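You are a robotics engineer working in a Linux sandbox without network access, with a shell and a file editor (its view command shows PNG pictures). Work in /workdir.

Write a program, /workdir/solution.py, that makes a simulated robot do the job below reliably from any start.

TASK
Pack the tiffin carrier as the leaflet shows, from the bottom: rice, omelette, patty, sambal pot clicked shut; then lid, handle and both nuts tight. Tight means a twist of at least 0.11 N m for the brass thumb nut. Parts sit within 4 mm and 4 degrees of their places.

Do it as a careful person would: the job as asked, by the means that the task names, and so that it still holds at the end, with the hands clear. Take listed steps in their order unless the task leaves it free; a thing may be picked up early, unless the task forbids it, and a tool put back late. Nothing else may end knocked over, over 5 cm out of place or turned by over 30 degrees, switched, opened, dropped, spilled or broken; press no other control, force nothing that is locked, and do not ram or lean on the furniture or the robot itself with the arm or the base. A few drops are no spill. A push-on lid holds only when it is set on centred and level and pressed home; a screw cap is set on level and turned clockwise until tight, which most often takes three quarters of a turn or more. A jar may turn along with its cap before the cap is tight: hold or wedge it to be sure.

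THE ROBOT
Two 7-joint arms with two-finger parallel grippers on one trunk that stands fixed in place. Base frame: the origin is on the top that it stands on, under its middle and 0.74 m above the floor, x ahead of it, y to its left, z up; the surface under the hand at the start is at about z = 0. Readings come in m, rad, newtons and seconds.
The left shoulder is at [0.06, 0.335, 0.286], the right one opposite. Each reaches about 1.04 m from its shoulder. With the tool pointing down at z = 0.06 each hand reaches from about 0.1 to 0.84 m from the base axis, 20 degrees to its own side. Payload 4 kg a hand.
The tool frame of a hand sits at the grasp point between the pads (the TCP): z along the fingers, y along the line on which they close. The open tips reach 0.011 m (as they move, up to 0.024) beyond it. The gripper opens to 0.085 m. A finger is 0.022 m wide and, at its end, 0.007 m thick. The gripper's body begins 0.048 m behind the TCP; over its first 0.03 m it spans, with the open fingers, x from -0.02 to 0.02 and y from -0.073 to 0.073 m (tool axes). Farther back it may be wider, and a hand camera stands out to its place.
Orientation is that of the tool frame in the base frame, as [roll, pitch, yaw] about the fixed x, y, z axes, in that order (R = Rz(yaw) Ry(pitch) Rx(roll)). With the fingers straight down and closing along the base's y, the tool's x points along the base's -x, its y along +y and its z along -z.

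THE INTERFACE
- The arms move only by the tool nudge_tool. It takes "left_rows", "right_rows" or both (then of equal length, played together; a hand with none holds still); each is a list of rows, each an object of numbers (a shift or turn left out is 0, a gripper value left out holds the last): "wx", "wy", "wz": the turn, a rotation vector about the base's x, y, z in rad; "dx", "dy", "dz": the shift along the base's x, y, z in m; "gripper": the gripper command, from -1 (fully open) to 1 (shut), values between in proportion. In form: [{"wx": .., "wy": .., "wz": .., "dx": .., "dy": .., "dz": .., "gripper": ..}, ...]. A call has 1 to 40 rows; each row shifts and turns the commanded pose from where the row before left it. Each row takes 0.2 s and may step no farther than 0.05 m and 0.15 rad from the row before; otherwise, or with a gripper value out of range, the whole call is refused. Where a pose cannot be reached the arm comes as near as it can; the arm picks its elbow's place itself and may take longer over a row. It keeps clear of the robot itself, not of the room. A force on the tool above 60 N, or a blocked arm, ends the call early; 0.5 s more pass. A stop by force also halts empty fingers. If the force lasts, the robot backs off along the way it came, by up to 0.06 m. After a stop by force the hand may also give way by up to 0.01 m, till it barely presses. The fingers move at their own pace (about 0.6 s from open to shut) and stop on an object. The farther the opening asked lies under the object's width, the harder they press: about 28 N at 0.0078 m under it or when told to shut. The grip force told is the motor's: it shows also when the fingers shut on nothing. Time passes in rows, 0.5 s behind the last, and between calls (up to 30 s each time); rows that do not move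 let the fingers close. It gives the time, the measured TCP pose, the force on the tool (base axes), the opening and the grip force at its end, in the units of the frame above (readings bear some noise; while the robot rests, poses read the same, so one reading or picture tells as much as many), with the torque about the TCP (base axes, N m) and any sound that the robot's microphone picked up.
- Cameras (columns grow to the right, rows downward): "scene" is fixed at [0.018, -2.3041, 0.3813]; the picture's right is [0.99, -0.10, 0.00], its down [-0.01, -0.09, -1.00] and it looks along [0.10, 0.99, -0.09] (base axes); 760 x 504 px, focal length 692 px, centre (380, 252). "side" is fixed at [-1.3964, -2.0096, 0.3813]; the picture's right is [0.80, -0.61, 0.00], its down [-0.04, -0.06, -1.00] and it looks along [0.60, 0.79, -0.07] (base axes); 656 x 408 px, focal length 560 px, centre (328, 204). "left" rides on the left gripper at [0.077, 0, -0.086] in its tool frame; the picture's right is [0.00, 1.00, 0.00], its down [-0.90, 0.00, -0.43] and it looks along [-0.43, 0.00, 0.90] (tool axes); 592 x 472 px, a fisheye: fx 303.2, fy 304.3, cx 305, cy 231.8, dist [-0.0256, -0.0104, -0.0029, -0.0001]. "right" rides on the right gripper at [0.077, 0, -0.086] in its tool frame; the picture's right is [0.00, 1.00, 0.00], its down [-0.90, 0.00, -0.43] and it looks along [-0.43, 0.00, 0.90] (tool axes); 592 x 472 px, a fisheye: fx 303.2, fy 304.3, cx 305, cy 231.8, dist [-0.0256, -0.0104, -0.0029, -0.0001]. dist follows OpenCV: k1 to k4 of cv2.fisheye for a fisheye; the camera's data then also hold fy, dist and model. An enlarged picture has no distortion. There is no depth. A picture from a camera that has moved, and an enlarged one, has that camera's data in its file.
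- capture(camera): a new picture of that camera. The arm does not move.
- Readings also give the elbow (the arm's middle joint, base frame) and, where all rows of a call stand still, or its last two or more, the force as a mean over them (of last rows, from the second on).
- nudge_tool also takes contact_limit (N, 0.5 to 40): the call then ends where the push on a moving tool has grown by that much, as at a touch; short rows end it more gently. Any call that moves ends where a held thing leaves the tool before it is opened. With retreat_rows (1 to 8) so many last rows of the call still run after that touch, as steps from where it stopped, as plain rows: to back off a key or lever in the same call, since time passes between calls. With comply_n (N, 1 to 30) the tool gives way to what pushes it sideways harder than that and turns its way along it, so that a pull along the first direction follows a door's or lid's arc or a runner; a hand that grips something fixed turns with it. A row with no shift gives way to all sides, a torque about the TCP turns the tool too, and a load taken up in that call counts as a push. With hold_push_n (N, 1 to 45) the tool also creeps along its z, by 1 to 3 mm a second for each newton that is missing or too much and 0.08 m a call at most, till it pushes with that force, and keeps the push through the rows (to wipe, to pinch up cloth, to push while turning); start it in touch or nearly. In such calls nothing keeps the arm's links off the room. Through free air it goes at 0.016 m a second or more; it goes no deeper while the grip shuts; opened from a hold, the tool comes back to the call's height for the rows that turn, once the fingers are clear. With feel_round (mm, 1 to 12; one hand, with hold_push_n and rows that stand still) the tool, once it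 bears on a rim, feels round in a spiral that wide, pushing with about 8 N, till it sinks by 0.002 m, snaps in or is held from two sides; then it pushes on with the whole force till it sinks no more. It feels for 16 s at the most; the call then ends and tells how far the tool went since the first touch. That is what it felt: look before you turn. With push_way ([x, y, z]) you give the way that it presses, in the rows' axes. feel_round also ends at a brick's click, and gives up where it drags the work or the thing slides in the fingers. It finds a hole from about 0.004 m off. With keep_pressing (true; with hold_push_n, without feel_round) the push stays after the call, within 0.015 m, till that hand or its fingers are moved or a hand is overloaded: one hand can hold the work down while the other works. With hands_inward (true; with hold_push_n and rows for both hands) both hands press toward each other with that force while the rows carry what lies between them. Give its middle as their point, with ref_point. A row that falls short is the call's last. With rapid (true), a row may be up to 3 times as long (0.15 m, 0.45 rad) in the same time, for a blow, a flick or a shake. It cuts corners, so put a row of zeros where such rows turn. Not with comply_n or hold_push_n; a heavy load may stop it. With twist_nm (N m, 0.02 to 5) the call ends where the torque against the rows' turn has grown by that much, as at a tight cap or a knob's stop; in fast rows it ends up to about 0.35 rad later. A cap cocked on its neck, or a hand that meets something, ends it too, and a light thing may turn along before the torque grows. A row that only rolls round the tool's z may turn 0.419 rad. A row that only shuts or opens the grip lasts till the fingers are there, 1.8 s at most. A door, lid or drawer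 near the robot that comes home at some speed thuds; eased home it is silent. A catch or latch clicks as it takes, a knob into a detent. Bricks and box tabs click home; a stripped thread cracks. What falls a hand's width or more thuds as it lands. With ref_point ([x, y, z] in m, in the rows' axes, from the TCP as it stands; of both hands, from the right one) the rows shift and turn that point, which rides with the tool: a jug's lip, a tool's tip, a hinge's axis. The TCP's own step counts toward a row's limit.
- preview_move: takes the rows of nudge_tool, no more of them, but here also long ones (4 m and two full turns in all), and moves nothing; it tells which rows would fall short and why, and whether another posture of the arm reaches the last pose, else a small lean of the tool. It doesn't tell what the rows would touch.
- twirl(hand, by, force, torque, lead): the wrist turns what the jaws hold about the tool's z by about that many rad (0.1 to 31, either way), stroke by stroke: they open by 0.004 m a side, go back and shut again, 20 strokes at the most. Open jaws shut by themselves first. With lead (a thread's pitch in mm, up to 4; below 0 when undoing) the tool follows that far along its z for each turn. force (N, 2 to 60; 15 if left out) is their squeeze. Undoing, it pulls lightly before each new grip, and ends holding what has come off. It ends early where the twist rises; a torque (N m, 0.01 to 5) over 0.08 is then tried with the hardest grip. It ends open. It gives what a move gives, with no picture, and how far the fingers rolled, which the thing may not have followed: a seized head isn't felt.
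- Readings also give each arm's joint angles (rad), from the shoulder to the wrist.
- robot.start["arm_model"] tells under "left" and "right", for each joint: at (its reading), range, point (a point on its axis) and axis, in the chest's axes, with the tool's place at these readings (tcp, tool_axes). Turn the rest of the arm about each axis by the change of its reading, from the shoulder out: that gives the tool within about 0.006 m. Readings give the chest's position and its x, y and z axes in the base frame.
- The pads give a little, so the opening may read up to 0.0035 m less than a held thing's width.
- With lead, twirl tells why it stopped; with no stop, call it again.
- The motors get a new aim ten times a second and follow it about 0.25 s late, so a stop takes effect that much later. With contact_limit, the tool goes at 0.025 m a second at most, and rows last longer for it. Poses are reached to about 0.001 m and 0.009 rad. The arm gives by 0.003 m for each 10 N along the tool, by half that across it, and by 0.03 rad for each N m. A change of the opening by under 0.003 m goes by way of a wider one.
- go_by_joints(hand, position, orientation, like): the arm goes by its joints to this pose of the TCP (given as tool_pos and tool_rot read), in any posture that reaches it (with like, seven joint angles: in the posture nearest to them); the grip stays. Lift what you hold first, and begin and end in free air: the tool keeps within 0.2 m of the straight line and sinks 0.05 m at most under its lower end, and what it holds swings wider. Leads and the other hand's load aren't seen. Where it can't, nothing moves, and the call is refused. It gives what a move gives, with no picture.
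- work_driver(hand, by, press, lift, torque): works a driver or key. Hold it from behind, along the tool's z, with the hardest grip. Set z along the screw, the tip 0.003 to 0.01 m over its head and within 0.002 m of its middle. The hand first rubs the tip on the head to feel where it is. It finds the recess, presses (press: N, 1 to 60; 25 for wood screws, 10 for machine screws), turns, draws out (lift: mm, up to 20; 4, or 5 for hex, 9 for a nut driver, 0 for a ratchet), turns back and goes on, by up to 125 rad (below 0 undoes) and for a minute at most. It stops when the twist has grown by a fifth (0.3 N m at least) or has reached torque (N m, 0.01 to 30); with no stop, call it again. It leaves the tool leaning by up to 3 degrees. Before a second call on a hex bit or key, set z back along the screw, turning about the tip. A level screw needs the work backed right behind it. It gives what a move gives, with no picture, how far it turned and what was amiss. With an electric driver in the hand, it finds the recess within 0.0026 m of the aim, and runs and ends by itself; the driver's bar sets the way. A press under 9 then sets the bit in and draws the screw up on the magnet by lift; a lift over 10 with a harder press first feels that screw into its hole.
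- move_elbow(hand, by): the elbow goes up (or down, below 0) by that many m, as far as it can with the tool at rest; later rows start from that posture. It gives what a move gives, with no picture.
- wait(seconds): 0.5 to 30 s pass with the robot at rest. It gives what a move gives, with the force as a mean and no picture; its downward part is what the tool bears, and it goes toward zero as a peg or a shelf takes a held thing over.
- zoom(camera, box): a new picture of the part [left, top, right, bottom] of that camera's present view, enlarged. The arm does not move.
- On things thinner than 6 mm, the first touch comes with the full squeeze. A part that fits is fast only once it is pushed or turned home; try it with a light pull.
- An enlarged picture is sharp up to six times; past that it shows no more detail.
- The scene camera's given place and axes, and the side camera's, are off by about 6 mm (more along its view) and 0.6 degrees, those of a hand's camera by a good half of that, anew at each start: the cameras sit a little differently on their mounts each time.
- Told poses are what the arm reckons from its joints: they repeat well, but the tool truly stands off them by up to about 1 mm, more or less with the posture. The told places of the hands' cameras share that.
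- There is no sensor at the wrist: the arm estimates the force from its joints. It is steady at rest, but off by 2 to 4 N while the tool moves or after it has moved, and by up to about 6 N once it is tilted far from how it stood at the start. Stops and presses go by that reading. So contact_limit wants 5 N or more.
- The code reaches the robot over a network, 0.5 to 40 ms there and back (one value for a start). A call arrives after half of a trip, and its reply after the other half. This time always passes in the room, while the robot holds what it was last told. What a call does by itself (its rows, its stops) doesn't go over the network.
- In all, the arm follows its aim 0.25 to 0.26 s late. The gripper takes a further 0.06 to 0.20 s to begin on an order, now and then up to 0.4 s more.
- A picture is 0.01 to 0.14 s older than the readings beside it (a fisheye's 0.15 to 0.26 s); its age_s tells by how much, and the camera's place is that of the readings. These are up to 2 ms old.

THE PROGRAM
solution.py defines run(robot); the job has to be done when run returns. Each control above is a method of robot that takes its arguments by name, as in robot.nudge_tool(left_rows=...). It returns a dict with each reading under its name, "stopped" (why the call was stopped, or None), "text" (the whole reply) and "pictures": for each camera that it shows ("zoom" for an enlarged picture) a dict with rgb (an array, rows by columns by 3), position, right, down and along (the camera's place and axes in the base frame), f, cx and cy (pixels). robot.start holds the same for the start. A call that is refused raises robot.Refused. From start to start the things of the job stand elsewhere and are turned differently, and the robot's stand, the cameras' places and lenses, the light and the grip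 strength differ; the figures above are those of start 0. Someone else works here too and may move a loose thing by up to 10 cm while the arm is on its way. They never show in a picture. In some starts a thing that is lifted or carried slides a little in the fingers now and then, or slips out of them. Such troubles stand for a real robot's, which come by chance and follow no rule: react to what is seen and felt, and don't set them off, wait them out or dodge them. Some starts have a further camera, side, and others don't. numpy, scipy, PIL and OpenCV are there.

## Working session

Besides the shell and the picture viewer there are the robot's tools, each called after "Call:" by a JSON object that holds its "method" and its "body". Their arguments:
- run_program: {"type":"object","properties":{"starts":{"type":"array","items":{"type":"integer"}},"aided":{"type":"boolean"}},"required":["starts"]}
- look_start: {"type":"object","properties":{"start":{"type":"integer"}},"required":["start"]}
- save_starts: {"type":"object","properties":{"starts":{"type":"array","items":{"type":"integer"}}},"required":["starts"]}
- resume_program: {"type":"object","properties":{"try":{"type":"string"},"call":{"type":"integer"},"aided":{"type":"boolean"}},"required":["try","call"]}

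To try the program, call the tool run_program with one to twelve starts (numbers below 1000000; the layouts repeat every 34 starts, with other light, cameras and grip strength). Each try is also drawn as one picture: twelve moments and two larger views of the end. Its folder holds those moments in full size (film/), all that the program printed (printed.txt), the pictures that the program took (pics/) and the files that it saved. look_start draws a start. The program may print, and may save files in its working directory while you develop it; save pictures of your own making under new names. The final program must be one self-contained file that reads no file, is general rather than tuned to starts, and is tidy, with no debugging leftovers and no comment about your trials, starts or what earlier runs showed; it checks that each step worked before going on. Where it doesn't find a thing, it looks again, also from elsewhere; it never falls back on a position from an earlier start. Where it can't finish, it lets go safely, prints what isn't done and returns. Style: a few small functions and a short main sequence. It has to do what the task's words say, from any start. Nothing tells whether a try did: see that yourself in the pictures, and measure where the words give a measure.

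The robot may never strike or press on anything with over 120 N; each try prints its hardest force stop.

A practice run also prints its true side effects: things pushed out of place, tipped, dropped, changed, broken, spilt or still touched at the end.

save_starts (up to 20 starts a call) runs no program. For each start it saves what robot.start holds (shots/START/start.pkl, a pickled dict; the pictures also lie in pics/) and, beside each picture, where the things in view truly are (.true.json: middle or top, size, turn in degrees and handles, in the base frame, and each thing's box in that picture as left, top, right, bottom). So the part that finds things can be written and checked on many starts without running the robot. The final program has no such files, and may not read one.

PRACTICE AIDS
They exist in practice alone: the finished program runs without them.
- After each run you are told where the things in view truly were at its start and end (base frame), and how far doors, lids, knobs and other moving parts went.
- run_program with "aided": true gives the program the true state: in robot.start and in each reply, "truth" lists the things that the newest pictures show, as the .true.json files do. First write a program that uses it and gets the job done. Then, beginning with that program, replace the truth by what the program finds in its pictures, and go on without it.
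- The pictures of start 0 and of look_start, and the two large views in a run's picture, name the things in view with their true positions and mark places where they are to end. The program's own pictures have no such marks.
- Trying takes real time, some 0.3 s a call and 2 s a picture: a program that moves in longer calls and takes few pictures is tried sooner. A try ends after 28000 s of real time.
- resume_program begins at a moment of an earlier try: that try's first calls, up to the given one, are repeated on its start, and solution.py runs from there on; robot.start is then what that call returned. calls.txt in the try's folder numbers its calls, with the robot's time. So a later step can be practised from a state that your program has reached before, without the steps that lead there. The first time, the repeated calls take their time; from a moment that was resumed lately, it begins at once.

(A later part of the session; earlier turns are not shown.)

```bash
cd /workdir && cat src/40_arm.py src/50_parts.py
```

```text
# ---------------------------------------------------------------- one arm

UPPER_ARM, FOREARM, WRIST, LONGEST = 0.4208, 0.3143, 0.31, 0.71
GRAIN = np.repeat([MM, np.radians(0.5)], 3)


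def camera_pose(picture):
    axes = np.stack([picture["right"], picture["down"], picture["along"]], axis=1)
    return pose(picture["position"], Rotation.from_matrix(axes).as_matrix())


def skeleton(shoulder, tool):
    """Points along the post, upper arm, forearm and wrist of an arm with its elbow up."""
    wrist = apply(tool, (0, 0, -WRIST))
    span, ahead = np.linalg.norm(wrist - shoulder), unit(wrist - shoulder)
    along = (span ** 2 + UPPER_ARM ** 2 - FOREARM ** 2) / (2 * span)
    elbow = shoulder + along * ahead + np.sqrt(max(UPPER_ARM ** 2 - along ** 2, 0)) * unit(UP - ahead[2] * ahead)
    joints = np.array([shoulder * (1, 1, 0), shoulder, elbow, wrist, apply(tool, (0, 0, -0.08))])
    return np.linspace(joints[:-1], joints[1:], 16, axis=1)


class Arm:
    def __init__(self, robot, hand):
        self.robot, self.hand, self.readings, self.sounds = robot, hand, robot.start, ""
        self.side = 1 if hand == "left" else -1
        model = robot.start["arm_model"][hand]
        self.shoulder = np.add(robot.start["chest position"], model["point"][1])
        self.limits = np.array(model["range"]) + (0.08, -0.08)
        self.lens = robot.start["pictures"][hand]
        self.mount = inverse(self.tool) @ camera_pose(self.lens)

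    def reading(self, name):
        return self.readings[f"{self.hand}_{name}"]

    @property
    def tool(self):
        return pose(self.reading("tool_pos"), Rotation.from_euler("xyz", self.reading("tool_rot")).as_matrix())

    @property
    def width(self):
        return self.reading("width")

    @property
    def is_holding(self):
        return self.reading("grip_force") > 0.8 and self.width > 0.0015

    def act(self, control, may_stop=False, **arguments):
        """Runs a control that gives readings; returns why it was stopped, where that may happen."""
        try:
            self.readings = getattr(self.robot, control)(**arguments)
        except self.robot.Refused as refusal:
            raise Refusal(f"{control} was refused: {refusal}") from refusal
        self.sounds += str(self.readings.get("heard", ""))
        if self.readings["stopped"] and not may_stop:
            raise Trouble(self.readings["stopped"])
        return self.readings["stopped"]

    def wrist(self, tool):
        """The way from the shoulder to the wrist."""
        return apply(tool, (0, 0, -WRIST)) - self.shoulder

    def posture(self, goal):
        """Joint angles for a tool pose with the elbow straight up, or None if there are none."""
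        wrist = self.wrist(goal)
        span, bearing = np.linalg.norm(wrist), self.bearing(goal)
        if not 0.26 < span < LONGEST:
            return None
        bend = np.arccos((span ** 2 - UPPER_ARM ** 2 - FOREARM ** 2) / (2 * UPPER_ARM * FOREARM))
        lift = np.arccos(wrist[2] / span) - np.arcsin(FOREARM * np.sin(bend) / span)
        rest = (inverse(turn(z=bearing) @ turn(y=lift + bend)) @ goal @ turn(z=np.pi))[:3, :3]
        swivel, pitch, roll = Rotation.from_matrix(rest).as_euler("ZYZ")
        joints = np.array([-self.side * bearing, lift, 0, bend, self.side * swivel, pitch, self.side * roll])
        return joints if np.all((joints > self.limits[:, 0]) & (joints < self.limits[:, 1])) else None

    def bearing(self, tool):
        return np.arctan2(*self.wrist(tool)[1::-1])

    def swing(self, goal):
        """Goes by the joints, or else in a straight line; for free air only."""
        joints = self.posture(goal)
        if joints is None:
            raise Trouble(f"the {self.hand} arm does not reach there")
        try:
            self.act("go_by_joints", hand=self.hand, position=goal[:3, 3].tolist(), like=joints.tolist(),
                     orientation=Rotation.from_matrix(goal[:3, :3]).as_euler("xyz").tolist())
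        except Refusal:
            self.move(goal)

    def nudge(self, step, count=1, width=None, rest=0, **options):
        row = dict(zip(("dx", "dy", "dz", "wx", "wy", "wz"), (np.asarray(step) / count).tolist()))
        if width is not None:
            row["gripper"] = float(np.clip(1 - 2 * width / OPEN, -1, 1))
        return self.act("nudge_tool", **{f"{self.hand}_rows": [row] * count + [{"dx": 0.0}] * rest}, **options)

    def move(self, goal, pace=0.03, **options):
        """Goes in a straight line, by pace metres a row; returns why it was stopped, where that may happen."""
        for _ in range(2):
            step = difference(goal, self.tool)
            if np.all(abs(step) < GRAIN):
                return None
            rows = max(np.linalg.norm(step[:3]) / pace, np.linalg.norm(step[3:]) / 0.1)
            stop = self.nudge(step, int(min(np.ceil(rows), 38)), **options)
            if stop or np.all(abs(difference(goal, self.tool)) < 6 * GRAIN):
                return stop
        raise Trouble(f"the {self.hand} arm fell short")

    def feel(self, goal, pace=0.005):
        """Goes slowly toward a pose until something is in the way."""
        return self.move(goal, pace, contact_limit=9, may_stop=True)

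    def settle(self, goal):
        """Takes out what is left of the distance to a pose, in the arm's smallest steps."""
        for _ in range(3):
            left = difference(goal, self.tool) / GRAIN
            steps = np.fix(left + 0.4 * np.sign(left))
            if not steps.any():
                return
            self.nudge(steps * GRAIN, 1 + int(np.abs(steps).max() // 10), rest=1)

    def roll_to(self, angle):
        """Turns the hand about its own axis, to this angle of the last joint."""
        by = angle - self.side * self.reading("joint angles")[6]
        self.nudge(np.r_[0, 0, 0, by * self.tool[:3, 2]], 1 + int(abs(by) / 0.14))

    def set_grip(self, width):
        self.nudge(np.zeros(6), width=width, rest=2, may_stop=True)
        for _ in range(2):
            if abs(self.width - width) > 0.0015 and self.reading("grip_force") < 1:
                self.nudge(np.zeros(6), width=width, rest=2, may_stop=True)

    def view(self, picture):
        return View(picture, self.tool @ self.mount, self.tool, hand_boxes(self.width)[:10])

    def look(self, point=None, radius=None):
        """A view of the hand's camera: all of it, or enlarged round a ball of this radius."""
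        self.act("wait", seconds=0.5)
        camera = self.tool @ self.mount
        half = np.inf if point is None else self.lens["f"] * radius / np.linalg.norm(point - camera[:3, 3])
        if half > 150:
            return self.view(self.robot.capture(camera=self.hand)["pictures"][self.hand])
        half, size = max(half, 30), np.array(self.lens["rgb"].shape[1::-1])
        middle = np.clip(to_pixels(self.lens, camera, point), half + 1, size - half - 1)
        box = np.r_[middle - half, middle + half].astype(int).tolist()
        return self.view(self.robot.zoom(camera=self.hand, box=box)["pictures"]["zoom"])

    def calibrate(self):
        """Finds the camera's true place on the hand from the open finger pads."""
        views = [replace(self.look(apply(self.tool, (0, side * 0.046, -0.006)), 0.03), screens=()) for side in (1, -1)]
        shifts = lattice((11, 11, 16), (1, 1, 2)) @ views[0].camera[:3, :3].T
        place, score = search(views, pad_outline, [self.tool], shifts, (6, 6, 6, 1.5, 1.5, 1.5),
                              (1.2, 1, 0.8, 0.6, 0.5, 0.4, 0.3, 0.3))
        if score < 0.5:
            raise Trouble(f"the {self.hand} camera does not show its fingers")
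        self.mount = inverse(place) @ self.tool @ self.mount


# ---------------------------------------------------------------- the parts (mm; origin: middle of the foot)

ROD_X, ROD_TOP, TIN_INSIDE, TIN_FLOOR = 66.0, 222.0, 49.5, 4.5


def tin_outline(eye):
    rows = [tube(circle(53.6, 44.9, 60, bulge=1.22)), corner(eye, circle(51.3, 5.4, 72, bulge=2.8), -90, 0)]
    for x in (ROD_X, -ROD_X):
        top, foot = circle(8.9, 37.7, 32, x), circle(8.9, 32.9, 32, x)
        hole_top, hole_foot = circle(4.5, 37.7, 32, x), circle(4.5, 34.1, 32, x)
        ring = np.vstack([top[~facing(eye, top, -10)], foot[facing(eye, foot, -10)]])
        ear = [ring[abs(ring[:, 0]) > 61], hole_top[facing(eye, hole_top, -20)], hole_foot[~facing(eye, hole_foot, 20)]]
        rows.append(not_behind(eye, np.vstack(ear), 55, 0, 46))
    return np.vstack(rows)


def lid_outline(eye):
    outer, inner, foot = circle(26.9, 23, 36), circle(24.2, 23, 36), circle(26.9, 11.7, 36)
    return np.vstack([not_behind(eye, tube(circle(54.5, 6.1, 60, bulge=1.1)), 27, 10, 23),
                      outer[~facing(eye, outer, 0)], inner[facing(eye, inner, 0)], foot[facing(eye, foot, 0)]])


def rice_outline(eye):
    profile = np.array([(27.8, 0), (28.7, 3), (28.6, 11), (27, 20), (25.1, 25), (21.5, 28), (8, 30.5)])
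    slopes = np.r_[-90, np.degrees(np.arctan2(-np.diff(profile[:, 0]), np.diff(profile[:, 1]))), 90]
    return np.vstack([corner(eye, circle(radius, z, 60, bulge=0.01 * (z > 0)), below, above)
                      for (radius, z), below, above in zip(profile, slopes, slopes[1:])])


def pot_outline(eye):
    ends = [circle(20.5, 22.7, 36), circle(17.4, 23.2, 36)] if eye[2] > 0 else [circle(22, 0, 36)]
    return np.vstack([not_behind(eye, drum(eye, 24, 1.5, 16.4), 20.3, 17.5, 23), *ends])


def pot_lid_outline(eye):
    if eye[2] > 0:
        return drum(eye, 24, 0, 11, 0.8)
    rim, floor = circle(20.9, 1, 48), circle(20.9, 7.5, 48)
    return np.vstack([drum(eye, 24.1, 0, 10), rim[facing(eye, rim, 0)], floor[~facing(eye, floor, 0)]])


def nut_outline(eye):
    rows = [drum(eye, 12.7, 4.5, 16), not_behind(eye, drum(eye, 7.7, 0.5, 4.5), 12.7, 4.5, 16)]
    return np.vstack(rows + [circle(3.7, 16, 16)] * int(eye[2] > 40) + [circle(3.1, 0.8, 24)] * int(eye[2] < -40))


def handle_outline(eye):
    rows = [tube(line((-18, 0, 46.3), (18, 0, 46.3), 6, bulge=2.9))]
    for side in (1, -1):
        rows += [line((-76, side * 11.85, 11.5), (76, side * 11.85, 11.5), 40),
                 line((side * 79.75, -10, 11.5), (side * 79.75, 10, 11.5), 10)]
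        if eye[2] > 0.9 * abs(eye[0] - side * ROD_X):
            rows.append(circle(4.4, 12, 12, side * ROD_X))
    return np.vstack(rows)


def tip_outline(eye):
    """The threaded end of a rod, with the origin at its very top."""
    return np.vstack([circle(2, 0, 24), corner(eye, circle(2.95, -1.5, 24, bulge=0.01), 0, 45), flanks(eye, 3, -12, -2, 8)])


def frame_outline(eye):
    rods = [flanks(eye, 2.7, 30, ROD_TOP, 16, x) for x in (ROD_X, -ROD_X)]
    lugs = [line((side * 60, y, 6), (side * 75, y, 6), 5) for side in (1, -1) for y in (10.5, -10.5)]
    return np.vstack([circle(56, 9, 48), *rods, *lugs])


def hue(centre, width, strength):
    """A test of how much colours (lightness, red over green, green over blue) are of a hue."""
    def likeness(colours):
        angle = np.degrees(np.arctan2(colours[..., 2], colours[..., 1]))
        vivid = np.clip(2 * np.hypot(colours[..., 1], colours[..., 2]) / strength - 1, 0, 1)
        return vivid * np.exp(-0.5 * ((angle - centre) / width) ** 2)
    return likeness


def white(colours):
    return 0.7 * colours[..., 0] - 0.42 * np.hypot(colours[..., 1], colours[..., 2])


def grey(colours):
    return np.clip(1.2 - 1.5 * np.hypot(colours[..., 1], colours[..., 2]), 0, 1)


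def rings(*sizes, x=0.0):
    """Surface points on circles of (radius, height)."""
    return np.vstack([circle(radius, z, int(radius / 1.5) + 4, x)[:, :3] for radius, z in sizes]) * MM


def at_rods(*sizes):
    return np.vstack([rings(*sizes, x=x) for x in (ROD_X, -ROD_X)])


@dataclass(frozen=True, eq=False)
class Kind:
    name: str
    radius: float
    height: float
    outline: Callable
    likeness: Callable
    cloud: np.ndarray
    span: float = 0.0       # width between the pads
    tips: float = 0.0       # height of the fingertips over the foot
    length: float = 0.0     # half the straight stretch of a long part
    holes: float = None     # height at which the rods enter it
    proof: float = 0.4      # share of its outline that a close look has to bear out
    is_round: bool = True
    is_soft: bool = False

    @property
    def flip(self):
        """Turns a pose of the part upside down where it stands."""
        return shift(z=self.height * MM) @ turn(x=np.pi)


def food(name, radius, height, likeness, span):
    return Kind(name, radius, height, lambda eye: drum(eye, radius, 0, height, 3), likeness,
                rings((radius, 0), (radius, height)), span, 6, is_soft=True)


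GREEN, YELLOW = hue(147, 35, 0.8), hue(82, 12, 1.9)
FRAME = Kind("frame", 56, ROD_TOP, frame_outline, grey,
             np.vstack([rings((56, 0), (56, 9)), at_rods(*[(3, z) for z in range(2, 223, 20)])]), is_round=False)
TIN = Kind("tin", 55, 46, tin_outline, GREEN,
           np.vstack([rings((50, 0), (55, 23), (55, 46), (51.5, 46)), at_rods((9, 38))]), 3.6, 20,
           holes=34, is_round=False)
LID = Kind("lid", 55.5, 23, lid_outline, GREEN, rings((54, 0), (55.5, 7), (27, 23)), 53.8, 14, proof=0.55)
HANDLE = Kind("handle", 12, 49, handle_outline, hue(38, 12, 1.2),
              np.vstack([lattice((80, 12, 0), 4) + UP * z for z in (0, 0.012)] + [lattice((30, 0, 0), 5) + UP * 0.049]),
              24, 3, length=68, holes=0, proof=0.32, is_round=False)
RICE = replace(food("rice", 28.2, 31, white, 56.5), outline=rice_outline)
OMELETTE = food("omelette", 27.9, 16.7, YELLOW, 55.7)
PATTY = food("patty", 25.85, 20.7, hue(54, 10, 1.6), 51.7)
POT = Kind("sambal pot", 24, 24, pot_outline, hue(18, 14, 1.7), rings((24, 0), (24, 17), (20.5, 24)), 48, 6)
POT_LID = Kind("pot lid", 24, 11, pot_lid_outline, white, rings((24, 0), (24, 11)), 48, 2.5, proof=0.6)
NUT = Kind("nut", 12.7, 16, nut_outline, YELLOW, rings((7.5, 0), (12.7, 4.5), (12.7, 16)), 25.3, 4, holes=0)
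FILLINGS = (RICE, OMELETTE, PATTY, POT, POT_LID)
SMALL = (*FILLINGS, NUT)
TWO_FACED = (RICE, POT, POT_LID, NUT)       # small parts whose underside differs from their top

# The parts from the bottom up, each with its seat: along the line of the rods, and over the frame's foot.
ORDER = [(TIN, 0, 4.5), (RICE, 0, 9), (TIN, 0, 46.5), (OMELETTE, 0, 51), (TIN, 0, 88.5), (PATTY, 0, 93), (TIN, 0, 130.5),
         (POT, 0, 135), (POT_LID, 0, 152), (LID, 0, 173), (HANDLE, 0, 196), (NUT, ROD_X, 215), (NUT, -ROD_X, 215)]


def either_way_up(kind, places):
    return places + [place @ kind.flip for place in places if kind in TWO_FACED and lean(place) < 1]


def down_the_thread(place):
    """The heights at which a nut may be, from just set on to tight."""
    return [shift(z=-depth) @ place for depth in (0, 0.003, 0.006)]


@dataclass(eq=False)
class Part:
    kind: Kind
    place: np.ndarray

    @property
    def middle(self):
        return apply(self.place, UP * self.kind.height * MM / 2)

    @property
    def cloud(self):
        return apply(self.place, self.kind.cloud)

    @property
    def size(self):
        return np.linalg.norm(self.cloud - self.middle, axis=1).max()
```

```bash
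cd /workdir && cat src/60_scene.py src/70_plan.py
```

```text
# ---------------------------------------------------------------- the worktop seen from above

CELL, CHART_LEVEL = 0.0025, 0.02
GRID = np.stack(np.meshgrid(np.arange(-0.1, 0.8, CELL), np.arange(-1.0, 1.0, CELL), 0.0, indexing="ij"), -1)[:, :, 0]
BOARD_TOP, BOARD_HALF, WORKTOP_HALF = 0.008, np.array([0.16, 0.45]), np.array([0.385, 0.635])
POSTS = [rings(*[(55, z) for z in range(0, 361, 30)]) + (x, y, 0) for x, y in ((0.06, 0.335), (0.06, -0.335), (0, 0))]
LEAFLET = np.linspace((-0.0965, 0, 0), (0.056, 0, 0.265), 25)[:, None] + lattice((0, 210, 0), 15)


def from_above(view, height):
    """The view redrawn on a level plane: log colours, and where they are seen."""
    points = GRID + UP * height
    return view.colours(points), view.shows(points)


def board_outline(eye):
    x, y = BOARD_HALF / MM
    return np.vstack([edge for side in (1, -1) for edge in (
        line((side * x, -y, 8), (side * x, y, 8), 60), line((-x, side * y, 8), (x, side * y, 8), 30))])


def leaflet_outline(eye):
    sides = [line((-96.5, y, 2), (55, y, 264), 20) for y in (-210, 210)]
    return np.vstack([line((-96.5, -210, 2), (-96.5, 210, 2), 40), *sides])


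def find_board(views):
    """The beige board is warmer in colour than the worktop round it."""
    def band(margin):
        offsets = np.abs(np.mgrid[-70:71, -186:187].transpose(1, 2, 0)) * CELL
        return np.all(offsets < BOARD_HALF + margin, axis=-1).astype(np.float32)

    response = 0
    for view in views:
        colours, seen = from_above(view, BOARD_TOP)
        warmth = colours[..., 0] - colours[..., 2]
        warmth = np.clip(warmth, *np.percentile(warmth[seen], (20, 70)))
        warmth = np.where(seen, (warmth - warmth[seen].mean()) / warmth[seen].std(), 0).astype(np.float32)
        response += cv2.filter2D(warmth, -1, 2 * band(0) - band(0.014) - band(-0.014), borderType=cv2.BORDER_CONSTANT)
    middle = pose(GRID[peak(response)])
    return best(fit(views, board_outline, middle @ turn(z=angle), (15, 15, 0, 0, 0, 3), (12, 8, 5, 4, 3))
                for angle in (-0.04, 0, 0.04))[0]


def find_leaflet(views, board):
    guesses = [board @ shift(0.29) @ turn(z=angle) for angle in (-0.04, 0, 0.04)]
    return search(views, leaflet_outline, guesses, lattice((20, 120, 0), 5), (10, 10, 0, 0, 0, 3), (6, 5, 4, 3), 4)[0]


def chart(views, board, screens):
    """The views joined into one map of lightness and two tints, scaled by the worktop's and the board's colours."""
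    local = np.abs(apply(inverse(board), GRID)[..., :2])
    on_board, on_worktop = np.all(local < BOARD_HALF, axis=-1), np.all(local < WORKTOP_HALF - 0.01, axis=-1)
    total = weights = 0
    for view in views:
        colours, seen = from_above(view, CHART_LEVEL)
        seen = (seen & on_worktop).astype(np.uint8)
        for points in screens:
            stretch = (view.eye[2] - CHART_LEVEL) / np.maximum(view.eye[2] - points[:, 2:], 0.03)
            cells = (view.eye + (points - view.eye) * stretch - GRID[0, 0])[:, 1::-1] / CELL
            cv2.fillConvexPoly(seen, cv2.convexHull(cells.astype(np.int32)), 0)
        if min(seen[on_board].sum(), seen[~on_board].sum()) < 300:
            continue
        colours -= np.median(colours[(seen > 0) & ~on_board], axis=0)
        beige = np.median(colours[(seen > 0) & on_board], axis=0)
        steepness = view.eye[2] / np.linalg.norm(GRID - view.eye, axis=-1)
        weight = np.minimum(cv2.distanceTransform(seen, cv2.DIST_L2, 3) / 10, 1) ** 2 * steepness ** 20
        total += weight[..., None] * (colours - beige[1]) / max(beige[0] - beige[2], 0.1)
        weights += weight
    if np.isscalar(weights):
        return np.full(GRID.shape, np.nan)
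    return total / np.where(weights > 0, weights, np.nan)[..., None] @ np.array([[0, 1, 0], [1, -1, 1], [0, 0, -1]])


def blobs(colours, kind):
    """For each cell of a chart, how much it is like the middle of such a part, and the part's heading."""
    likeness = np.nan_to_num(kind.likeness(colours)).astype(np.float32)
    x, y = np.mgrid[-40:41, -40:41] * CELL / MM
    headings, sectors = (np.arange(12) * np.pi / 12, 2) if kind.length else ([0.0], 6)
    responses = []
    for angle in headings:
        along, across = x * np.cos(angle) + y * np.sin(angle), y * np.cos(angle) - x * np.sin(angle)
        outside = np.hypot(along - np.clip(along, -kind.length, kind.length), across) - kind.radius
        sector = np.arctan2(across, along) % (2 * np.pi) // (2 * np.pi / sectors)
        steps = []
        for index in range(sectors):
            inner, outer = ((sector == index) & (abs(outside - middle) < 5) for middle in (-7, 8))
            steps.append(cv2.filter2D(likeness, -1, inner / inner.sum() - outer / outer.sum()))
        responses.append(np.mean(steps, axis=0) / 2 + np.min(steps, axis=0) / 2)
    return np.max(responses, axis=0), np.take(headings, np.argmax(responses, axis=0))


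class Scene:
    """What is known of the worktop and of the things on it."""

    def __init__(self, board):
        self.board, self.leaflet = board, None
        self.frame, self.loose, self.stack = None, [], []
        self.mishaps, self.misses = [], []      # tool poses where a step failed; parts that were not where they seemed

    @property
    def to_pack(self):
        return [kind for kind, _, _ in ORDER[len(self.stack):]]

    @property
    def seat(self):
        """Where the next part belongs; a filling goes in the middle of what it rests on."""
        kind, x, z = ORDER[len(self.stack)]
        middle = self.stack[-1].place[:2, 3] if kind in FILLINGS else (x * MM, 0)
        return self.frame.place @ shift(*middle, z * MM)

    def is_on_carrier(self, part):
        return gap(part.place, self.frame.place) < 0.075

    def tin_round(self, part):
        """The loose tin that a part has fallen into, or None."""
        tins = (tin for tin in self.loose if tin.kind is TIN and gap(tin.place, part.place) < 0.04)
        return next(tins, None) if part.kind in SMALL else None

    def is_hemmed_in(self, part):
        return self.is_on_carrier(part) or self.tin_round(part) is not None

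    def add_to_stack(self, part):
        self.loose.remove(part)
        self.stack.append(Part(part.kind, inverse(self.frame.place) @ part.place))
        self.mishaps, self.misses = [], []

    def ground(self, points, margin=0.0):
        local = np.abs(apply(inverse(self.board), points)[..., :2])
        return BOARD_TOP * np.all(local < BOARD_HALF + margin, axis=-1)

    def berth(self, side):
        """Where the hand of this side waits while the other one works."""
        spot = apply(self.board, (0, side * 0.485, 0.38))
        return spot if side > 0 else np.minimum(spot, (1, -0.62, 1))

    def fixtures(self):
        return [apply(self.leaflet, LEAFLET.reshape(-1, 3)), *POSTS]

    def carrier(self):
        return np.vstack([self.frame.cloud] + [apply(self.frame.place, part.cloud) for part in self.stack])

    def lying(self, kind, middle, yaw, tilt=0.0, toward=UP):
        """The pose of a part that rests on the ground, tilted toward a level direction."""
        axis = tilt * np.cross(UP, toward)
        place = pose(middle) @ turn(*axis) @ turn(z=yaw) @ shift(z=-kind.height * MM / 2)
        points = apply(place, kind.cloud)
        return shift(z=np.max(self.ground(points, -MM) - points[:, 2])) @ place

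    def resting(self, kind, middle, yaw, doubt=0.0):
        """The ways in which a part may rest here: flat, or tipped over the board's edge."""
        local = apply(inverse(self.board), middle)[:2]
        beyond = np.abs(local) - BOARD_HALF
        outward = np.sign(local) * (np.maximum(beyond, 0) if beyond.max() > 0 else beyond == beyond.max())
        outward = self.board[:3, :2] @ unit(outward)
        overhang = np.linalg.norm(np.maximum(beyond, 0)) + min(beyond.max(), 0)
        foot = kind.cloud[kind.cloud[:, 2] == 0]
        extent = np.max(foot @ turn(z=yaw)[:3, :3].T @ outward)
        places = []
        for over in sorted({overhang - doubt, overhang, overhang + doubt}, key=lambda value: abs(value - overhang)):
            tilt = np.arctan2(BOARD_TOP, over + extent) if 0 < over < extent else 0.0
            places.append(self.lying(kind, middle + (over - overhang) * outward, yaw, tilt, outward))
        return places

    def postures(self, part):
        """The ways in which a part may lie near the place where it was seen."""
        kind, places, is_loose = part.kind, [], not self.is_hemmed_in(part)
        if tin := self.tin_round(part):
            places.append(tin.place @ shift(*apply(inverse(tin.place), part.middle)[:2], TIN_FLOOR * MM))
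        for place in self.resting(kind, part.middle, heading(part.place), 0.003) * is_loose + [part.place]:
            if all(abs(lean(place) - lean(other)) > 0.02 for other in places):
                places.append(place)
        if kind in SMALL and is_loose:
            places += [self.lying(kind, part.middle, 0, tilt, turn(z=angle)[:3, 0])
                       for tilt in (0.4, 0.85, np.pi / 2) for angle in np.arange(18) * np.pi / 9]
        return [place @ turn(z=angle) for place in either_way_up(kind, places) for angle in np.arange(-2, 3) * 0.035
                if angle == 0 or not kind.is_round]

    def rod_tips(self):
        """The rod that the next seat lies on, or else both."""
        offset = ORDER[len(self.stack)][1]
        return apply(self.frame.place, [(x * MM, 0, ROD_TOP * MM) for x in ([offset] if offset else [ROD_X, -ROD_X])])

    def follow(self, expected, seen):
        """Moves the frame so that one or two of its points come to where they were seen."""
        before, after = ((tips[-1] - tips[0])[:2] @ (1, 1j) for tips in (expected, seen))
        angle = np.angle(after / before) if len(seen) > 1 else 0.0
        self.frame.place = (shift(*np.mean(seen, axis=0)[:2]) @ turn(z=angle)
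                            @ shift(*-np.mean(expected, axis=0)[:2]) @ self.frame.place)

    def recognise(self, kind, views, middle, yaw):
        """Fits a part's outline to wide views near a spot."""
        yaws = [yaw] if kind.is_round else yaw + (np.arange(-2, 3) if kind.length else np.arange(36)) * np.pi / 36
        guesses = [self.resting(kind, middle, angle)[0] for angle in yaws]
        views = sorted(views, key=lambda view: np.linalg.norm(view.eye - middle))[:2]
        span = 8 + kind.radius / 5
        return search(views, kind.outline, guesses, lattice((span, span, 0), 2.5),
                      (6, 6, 1, 1, 1, 0 if kind.is_round else 4), (3, 2.5, 2.5), tries=3)

    def find_carrier(self, views):
        """Finds the packed frame again, by its rods and the uppermost wide part."""
        top = [part for part in self.stack if part.kind in (TIN, LID, HANDLE)][-1]
        level = top.place[2, 3] / MM

        def outline(eye):
            rods = [flanks(eye, 2.7, min(level + top.kind.height, ROD_TOP - 20), ROD_TOP, 16, x) for x in (ROD_X, -ROD_X)]
            return np.vstack([top.kind.outline(eye - UP * level) + (0, 0, level, 0, 0, 0, 0), *rods])

        views = sorted(views, key=lambda view: gap(view.camera, self.frame.place))[:2]
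        if fit(views, outline, self.frame.place, (2, 2, 0, 0, 0, 1), (3, 2.5, 2))[1] > 0.4:
            return self.frame.place
        place, score = search(views, outline, [self.frame.place @ turn(z=0.07 * step) for step in range(-8, 9)],
                              lattice((110, 110, 0), 3), (6, 6, 0, 0, 0, 4), (3, 2.5, 2), tries=10)
        return place if score > 0.4 else self.frame.place

    def candidates(self, kinds, responses):
        """Pairs of a kind and a cell of the chart where it may be; the part in turn may have fallen into a tin."""
        free, in_tins, cells = np.ones(GRID.shape[:2], bool), np.zeros(GRID.shape[:2], bool), []
        for kind in kinds + [kind for kind in kinds if kind.likeness is white]:
            response, headings = responses[kind]
            cell = peak(response * free)
            if response[cell] > 0.2:
                cells.append(cell)
                local = apply(inverse(pose(GRID[cell]) @ turn(z=headings[cell])), GRID) / MM
                distance = np.hypot(np.maximum(abs(local[..., 0]) - kind.length, 0), local[..., 1])
                free &= distance > kind.radius + 11
                in_tins |= (distance < 38) & (kind is TIN)
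        pairs = [(kind, cell) for kind in responses for cell in cells]
        pairs += [(kind, peak(responses[kind][0] * in_tins)) for kind in self.to_pack[:1] if kind in SMALL]
        return [(kind, cell) for kind, cell in pairs if responses[kind][0][cell] > 0.2]

    def find(self, kinds, views):
        """The parts of these kinds (the bigger ones first) that the views show."""
        colours = chart(views, self.board, self.fixtures() + ([self.carrier()] if self.stack else []))
        responses = {kind: blobs(colours, kind) for kind in set(kinds)}
        for miss in self.misses:
            if miss.kind in responses:
                responses[miss.kind][0][np.linalg.norm((GRID - miss.middle)[..., :2], axis=-1) < 0.02] -= 0.1
        fits = {(kind, cell): self.recognise(kind, views, GRID[cell], responses[kind][1][cell])
                for kind, cell in self.candidates(kinds, responses)}
        cells = sorted({cell for _, cell in fits})
        merits = np.array([[min(responses[kind][0][cell], 0.6) + fits[kind, cell][1] if (kind, cell) in fits else 0
                            for cell in cells] for kind in kinds])
        return [Part(kinds[row], fits[kinds[row], cells[column]][0])
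                for row, column in zip(*linear_sum_assignment(merits, maximize=True)) if merits[row, column] > 0.5]


# ---------------------------------------------------------------- choosing grips and ways

TRAVEL_HEIGHT, SIGHT_GAP = 0.33, 0.025
WIDE_GAP, NARROW_GAP = 0.016, 0.009     # by how much the fingers open wider than a part
BACK = shift(z=-0.05)                   # from a grip to where the fingers are clear
CORNERS = np.indices((2, 2, 2)).reshape(3, -1).T


def hold_on(kind, pitch=0.0, along=0.0, side=0, angle=0.0):
    """A tool pose in a part's frame, leaning about the line on which the fingers close."""
    tips = kind.tips * MM / (2 if pitch and kind.is_soft else 1) + 0.004 * abs(np.sin(pitch))
    return (turn(z=angle) @ shift(along, side * 0.053, tips) @ turn(y=pitch)
            @ shift(-0.007 * np.sign(pitch), 0, tip_reach(kind.span * MM)) @ FINGERS_DOWN)


def plain_holds(kind):
    """Holds that suit the carrier. A tin is pinched by its wall, a little away from the ear on the camera's side."""
    return [hold_on(kind, side=side, angle=-0.21 * side) for side in ((1, -1) if kind is TIN else (0,))]


def odd_holds(kind, place):
    """Holds for a part in an awkward place, each with the hold that stands in for it when setting the part down."""
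    if kind in SMALL and lean(place) > 1.0:
        deep = shift(z=tip_reach(kind.span * MM) - 0.004) @ FINGERS_DOWN
        return [(shift(z=0.01) @ turn(y=sign * pitch) @ deep,
                 shift(z=0.0118) @ turn(y=sign * np.pi / 4) @ shift(z=tip_reach(kind.span * MM)) @ FINGERS_DOWN)
                for pitch in (0.8, 1.0, 1.2) for sign in (1, -1)]
    pitches = (0, 0.2, -0.2, 0.4, -0.4, 0.6, -0.6, 0.78, -0.78)
    if kind is TIN:
        holds = [hold_on(kind, pitch, 0, side, angle)
                 for pitch in pitches[:5] for side in (1, -1) for angle in (1.1, 0.55, 0, -0.55, -1.1)]
    else:
        alongs = (0, 0.045, -0.045) if kind is HANDLE else (0,)
        holds = [hold_on(kind, pitch, along) for pitch in pitches for along in alongs]
    return [(kind.flip @ hold if is_upside_down(place) else hold, hold) for hold in holds]


def is_for_handover(hold):
    """Whether the fingers come straight from a part's underside."""
    return hold[2, 2] > 0.99


def spins(kind):
    return [turn(z=angle) for angle in np.arange(0, 360, 10 if kind.is_round else 180) * np.pi / 180]


def aligned(kind, place, hold, tool):
    """The grip on a part that is turned most nearly as this tool pose."""
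    angle = heading(inverse(place) @ tool @ inverse(hold))
    return place @ turn(z=angle if kind.is_round else np.pi * np.round(angle / np.pi)) @ hold


def load_box(kind, hold):
    points = apply(inverse(hold), kind.cloud)
    return np.array([[points.min(axis=0), points.max(axis=0)]])


class Planner:
    """Judges tool poses for one part among the things that stand round it."""

    def __init__(self, scene, part=None):
        self.scene, self.part = scene, part

    @cached_property
    def points(self):
        others = [other.cloud for other in self.scene.loose if other is not self.part]
        return np.vstack([*self.scene.fixtures(), self.scene.carrier(), *others])

    @property
    def opening(self):
        return NARROW_GAP if self.scene.is_hemmed_in(self.part) else WIDE_GAP

    def room(self, tool, boxes):
        """The free space round boxes that ride with the tool."""
        corners = apply(tool, boxes[:, CORNERS, np.arange(3)].reshape(-1, 3))
        to_walls = WORKTOP_HALF - apply(inverse(self.scene.board), corners)[:, :2]
        to_ground = corners[:, 2] - self.scene.ground(corners, 2 * MM)
        return min(clearance(tool, boxes, self.points), to_walls.min() - 0.005, 6 * to_ground.min())

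    def can_reach(self, arm, tool):
        """Whether the arm gets to a pose, well clear of its own post and of the other arm at its berth."""
        if arm.posture(tool) is None:
            return False
        berth = pose(self.scene.berth(-arm.side)) @ FINGERS_DOWN
        own, other = skeleton(arm.shoulder, tool), np.vstack(skeleton(arm.shoulder * (1, -1, 1), berth))
        return (gap(tool, berth) > 0.24 and cdist(np.vstack(own), other).min() > 0.135
                and clearance(tool, hand_boxes(OPEN), np.vstack([own[0], other])) > 0.08)

    def aloft(self, arm, tool):
        """A pose over this one from which the arm can swing: within reach and away from the walls."""
        lifted = at_height(tool, max(TRAVEL_HEIGHT, tool[2, 3]))
        for spot in (lifted, plumb(lifted)):
            wrist = arm.wrist(spot)
            spare = np.sqrt((LONGEST - 0.015) ** 2 - wrist[2] ** 2) / np.linalg.norm(wrist[:2]) - 1
            spot = shift(*wrist[:2] * min(spare, 0)) @ spot
            excess = np.maximum(apply(inverse(self.scene.board), spot[:3, 3])[:2] + 0.15 - WORKTOP_HALF, 0)
            spot = pose(-self.scene.board[:3, :2] @ excess) @ spot
            if arm.posture(spot) is not None:
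                break
        return spot

    def way_up(self, arm, tool):
        """From a working pose straight up as far as the arm goes, then to where it can swing."""
        steps = (at_height(tool, height) for height in np.arange(TRAVEL_HEIGHT, tool[2, 3], -0.015))
        return next((step for step in steps if arm.posture(step) is not None), tool), self.aloft(arm, tool)

    def way_round(self, arm, goal):
        """The poses that keep the arm drawn in and ahead of the trunk through a wide swing, and then the goal."""
        if (joints := arm.posture(goal)) is None:
            return [goal]
        start, end = (arm.bearing(arm.tool), arm.reading("joint angles")[6]), (arm.bearing(goal), joints[6])
        foot = pose((*arm.shoulder[:2], goal[2, 3]))
        return [self.aloft(arm, foot @ turn(z=np.clip(bearing, -0.8, 0.8)) @ shift(0.42)
                           @ turn(z=np.pi - arm.side * roll) @ FINGERS_DOWN)
                for bearing, roll in np.linspace(start, end, int(abs(end[0] - start[0]) / 0.7) + 2)[1:-1]] + [goal]

    def merit(self, arm, tool, hold, opening, lowest=0.15):
        """Free space on the way to a pose, less a little for drawbacks; minus infinity if the pose won't do."""
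        if lean(tool) > 0.95 or tool[2, 2] > 0 or not self.can_reach(arm, tool):
            return -np.inf
        kind, hand = self.part.kind, hand_boxes(self.part.kind.span * MM + opening)
        room = self.room(tool, hand)
        raised, aloft = self.way_up(arm, tool @ BACK)
        if room < 0.002 or raised[2, 3] < lowest or not (self.can_reach(arm, raised) and self.can_reach(arm, aloft)):
            return -np.inf
        room = min(room, self.room(tool @ BACK, hand))
        for spot in (raised, (raised + aloft) / 2):
            room = min(room, self.room(spot, hand), clearance(spot, load_box(kind, hold), self.points))
        failures = sum(gap(tool, bad) < 0.1 and np.linalg.norm(difference(tool, bad)[3:]) < 0.35
                       for bad in self.scene.mishaps)
        drawbacks = 0.002 * abs(arm.posture(tool)[6]) + 0.01 * lean(tool) + 0.006 * failures
        return min(room, 0.015) - drawbacks if room > 0.002 else -np.inf

    def options(self, arm, place, hold, opening, lowest=0.15):
        """The usable tool poses for a part at a place, the best first."""
        tools = [place @ spin @ hold for spin in spins(self.part.kind)]
        found = [(tool, self.merit(arm, tool, hold, opening, lowest)) for tool in tools]
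        return sorted((option for option in found if option[1] > -np.inf), key=lambda option: -option[1])

    def vantage(self, arm, tool, boxes, targets):
        """The tool pose shifted so that its camera sees all these points, from as nearly overhead as can be."""
        overhead = np.mean(targets, axis=0) - (tool @ arm.mount)[:3, 3]
        for offset in sorted(lattice((140, 140, 0), 10), key=np.linalg.norm):
            spot = shift(*(overhead + offset)[:2]) @ tool
            sight = View(arm.lens, spot @ arm.mount, spot, np.delete(boxes, (10, 11), axis=0))
            if sight.shows(targets).all() and self.can_reach(arm, spot) and self.room(spot, boxes) > 0.012:
                return spot
        return None

    def seating(self, arm, hold):
        """The best tool pose for the part's seat, the poses from which to sight the carrier first, and its merit."""
        kind, tips = self.part.kind, self.scene.rod_tips()
        height = tips[0][2] + SIGHT_GAP + hold[2, 3]
        boxes = np.vstack([hand_boxes(kind.span * MM), load_box(kind, hold)])
        for tool, merit in self.options(arm, self.scene.seat, hold, NARROW_GAP, height)[:5]:
            over = at_height(tool, height)
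            sights = [over] if kind in FILLINGS else [self.vantage(arm, over, boxes, tip + lattice((14, 14, 0), 14))
                                                      for tip in tips]
            if all(sight is not None for sight in sights):
                return tool, sights, merit
        return None

    def picks(self, arm, hold):
        return [(tool, merit - 0.05 * max(np.linalg.norm(arm.wrist(tool)) - 0.5, 0))
                for tool, merit in self.options(arm, self.part.place, hold, self.opening)[:1]]

    def free_spot(self, arm, hold, next_arm):
        """A tool pose that sets the part down on a clear flat spot, handy for the next arm."""
        kind = self.part.kind
        size = np.linalg.norm(kind.cloud[:, :2], axis=1).max()
        spots = apply(self.scene.board, lattice((260, 520, 0), 20))
        spots = spots[self.scene.ground(spots, size + 0.02) == self.scene.ground(spots, -size)]
        to_edges = np.min(WORKTOP_HALF - abs(apply(inverse(self.scene.board), spots)[:, :2]), axis=1)
        clear = np.minimum(KDTree(self.points[:, :2]).query(spots[:, :2])[0], to_edges - 0.05) - size
        strain = sum(np.abs(np.linalg.norm(spots[:, :2] - each.shoulder[:2], axis=1) - 0.42) for each in (arm, next_arm))
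        distance = np.linalg.norm(spots - self.part.middle, axis=1)
        for index in np.argsort(0.15 * strain + 0.08 * distance - np.minimum(clear, 0.07))[:20]:
            for yaw in np.arange(1 if kind.is_round else 4) * np.pi / 4 if clear[index] > 0.02 else ():
                place = self.scene.lying(kind, spots[index], yaw)
                found = self.options(arm, place, hold, WIDE_GAP)
                if found and any(self.options(next_arm, place, plain, WIDE_GAP) for plain in plain_holds(kind)):
                    return found[0][0]
        return None

    def plan(self, arms):
        """An arm, a hold and the tool's pose at the part; and a spot to set it down, if one hold won't do it all."""
        kind = self.part.kind
        holds = plain_holds(kind)
        if kind in FILLINGS and self.scene.is_hemmed_in(self.part):
            holds += [hold_on(kind, along=along) for along in (0.007, -0.007)]
        placers = [(arm, hold, found[2]) for arm in arms for hold in holds if (found := self.seating(arm, hold))]
        direct = [((arm, hold, tool, None), min(merit, seating + 0.008))
                  for arm, hold, seating in placers for tool, merit in self.picks(arm, hold)]
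        if direct:
            return best(direct)[0]
        relayed = [((arm, hold, tool, stand_in), merit) for hold, stand_in in odd_holds(kind, self.part.place)
                   for arm in arms for tool, merit in self.picks(arm, hold)]
        for (arm, hold, tool, stand_in), _ in sorted(relayed, key=lambda option: -option[1]):
            setter = arms[arm is arms[0]] if is_for_handover(hold) else arm
            for placer, _, _ in sorted(placers, key=lambda option: option[0] is not setter):
                if (spot := self.free_spot(setter, stand_in, placer)) is not None:
                    return arm, hold, tool, spot
        raise Trouble(f"there is no way to take hold of the {kind.name}")
```

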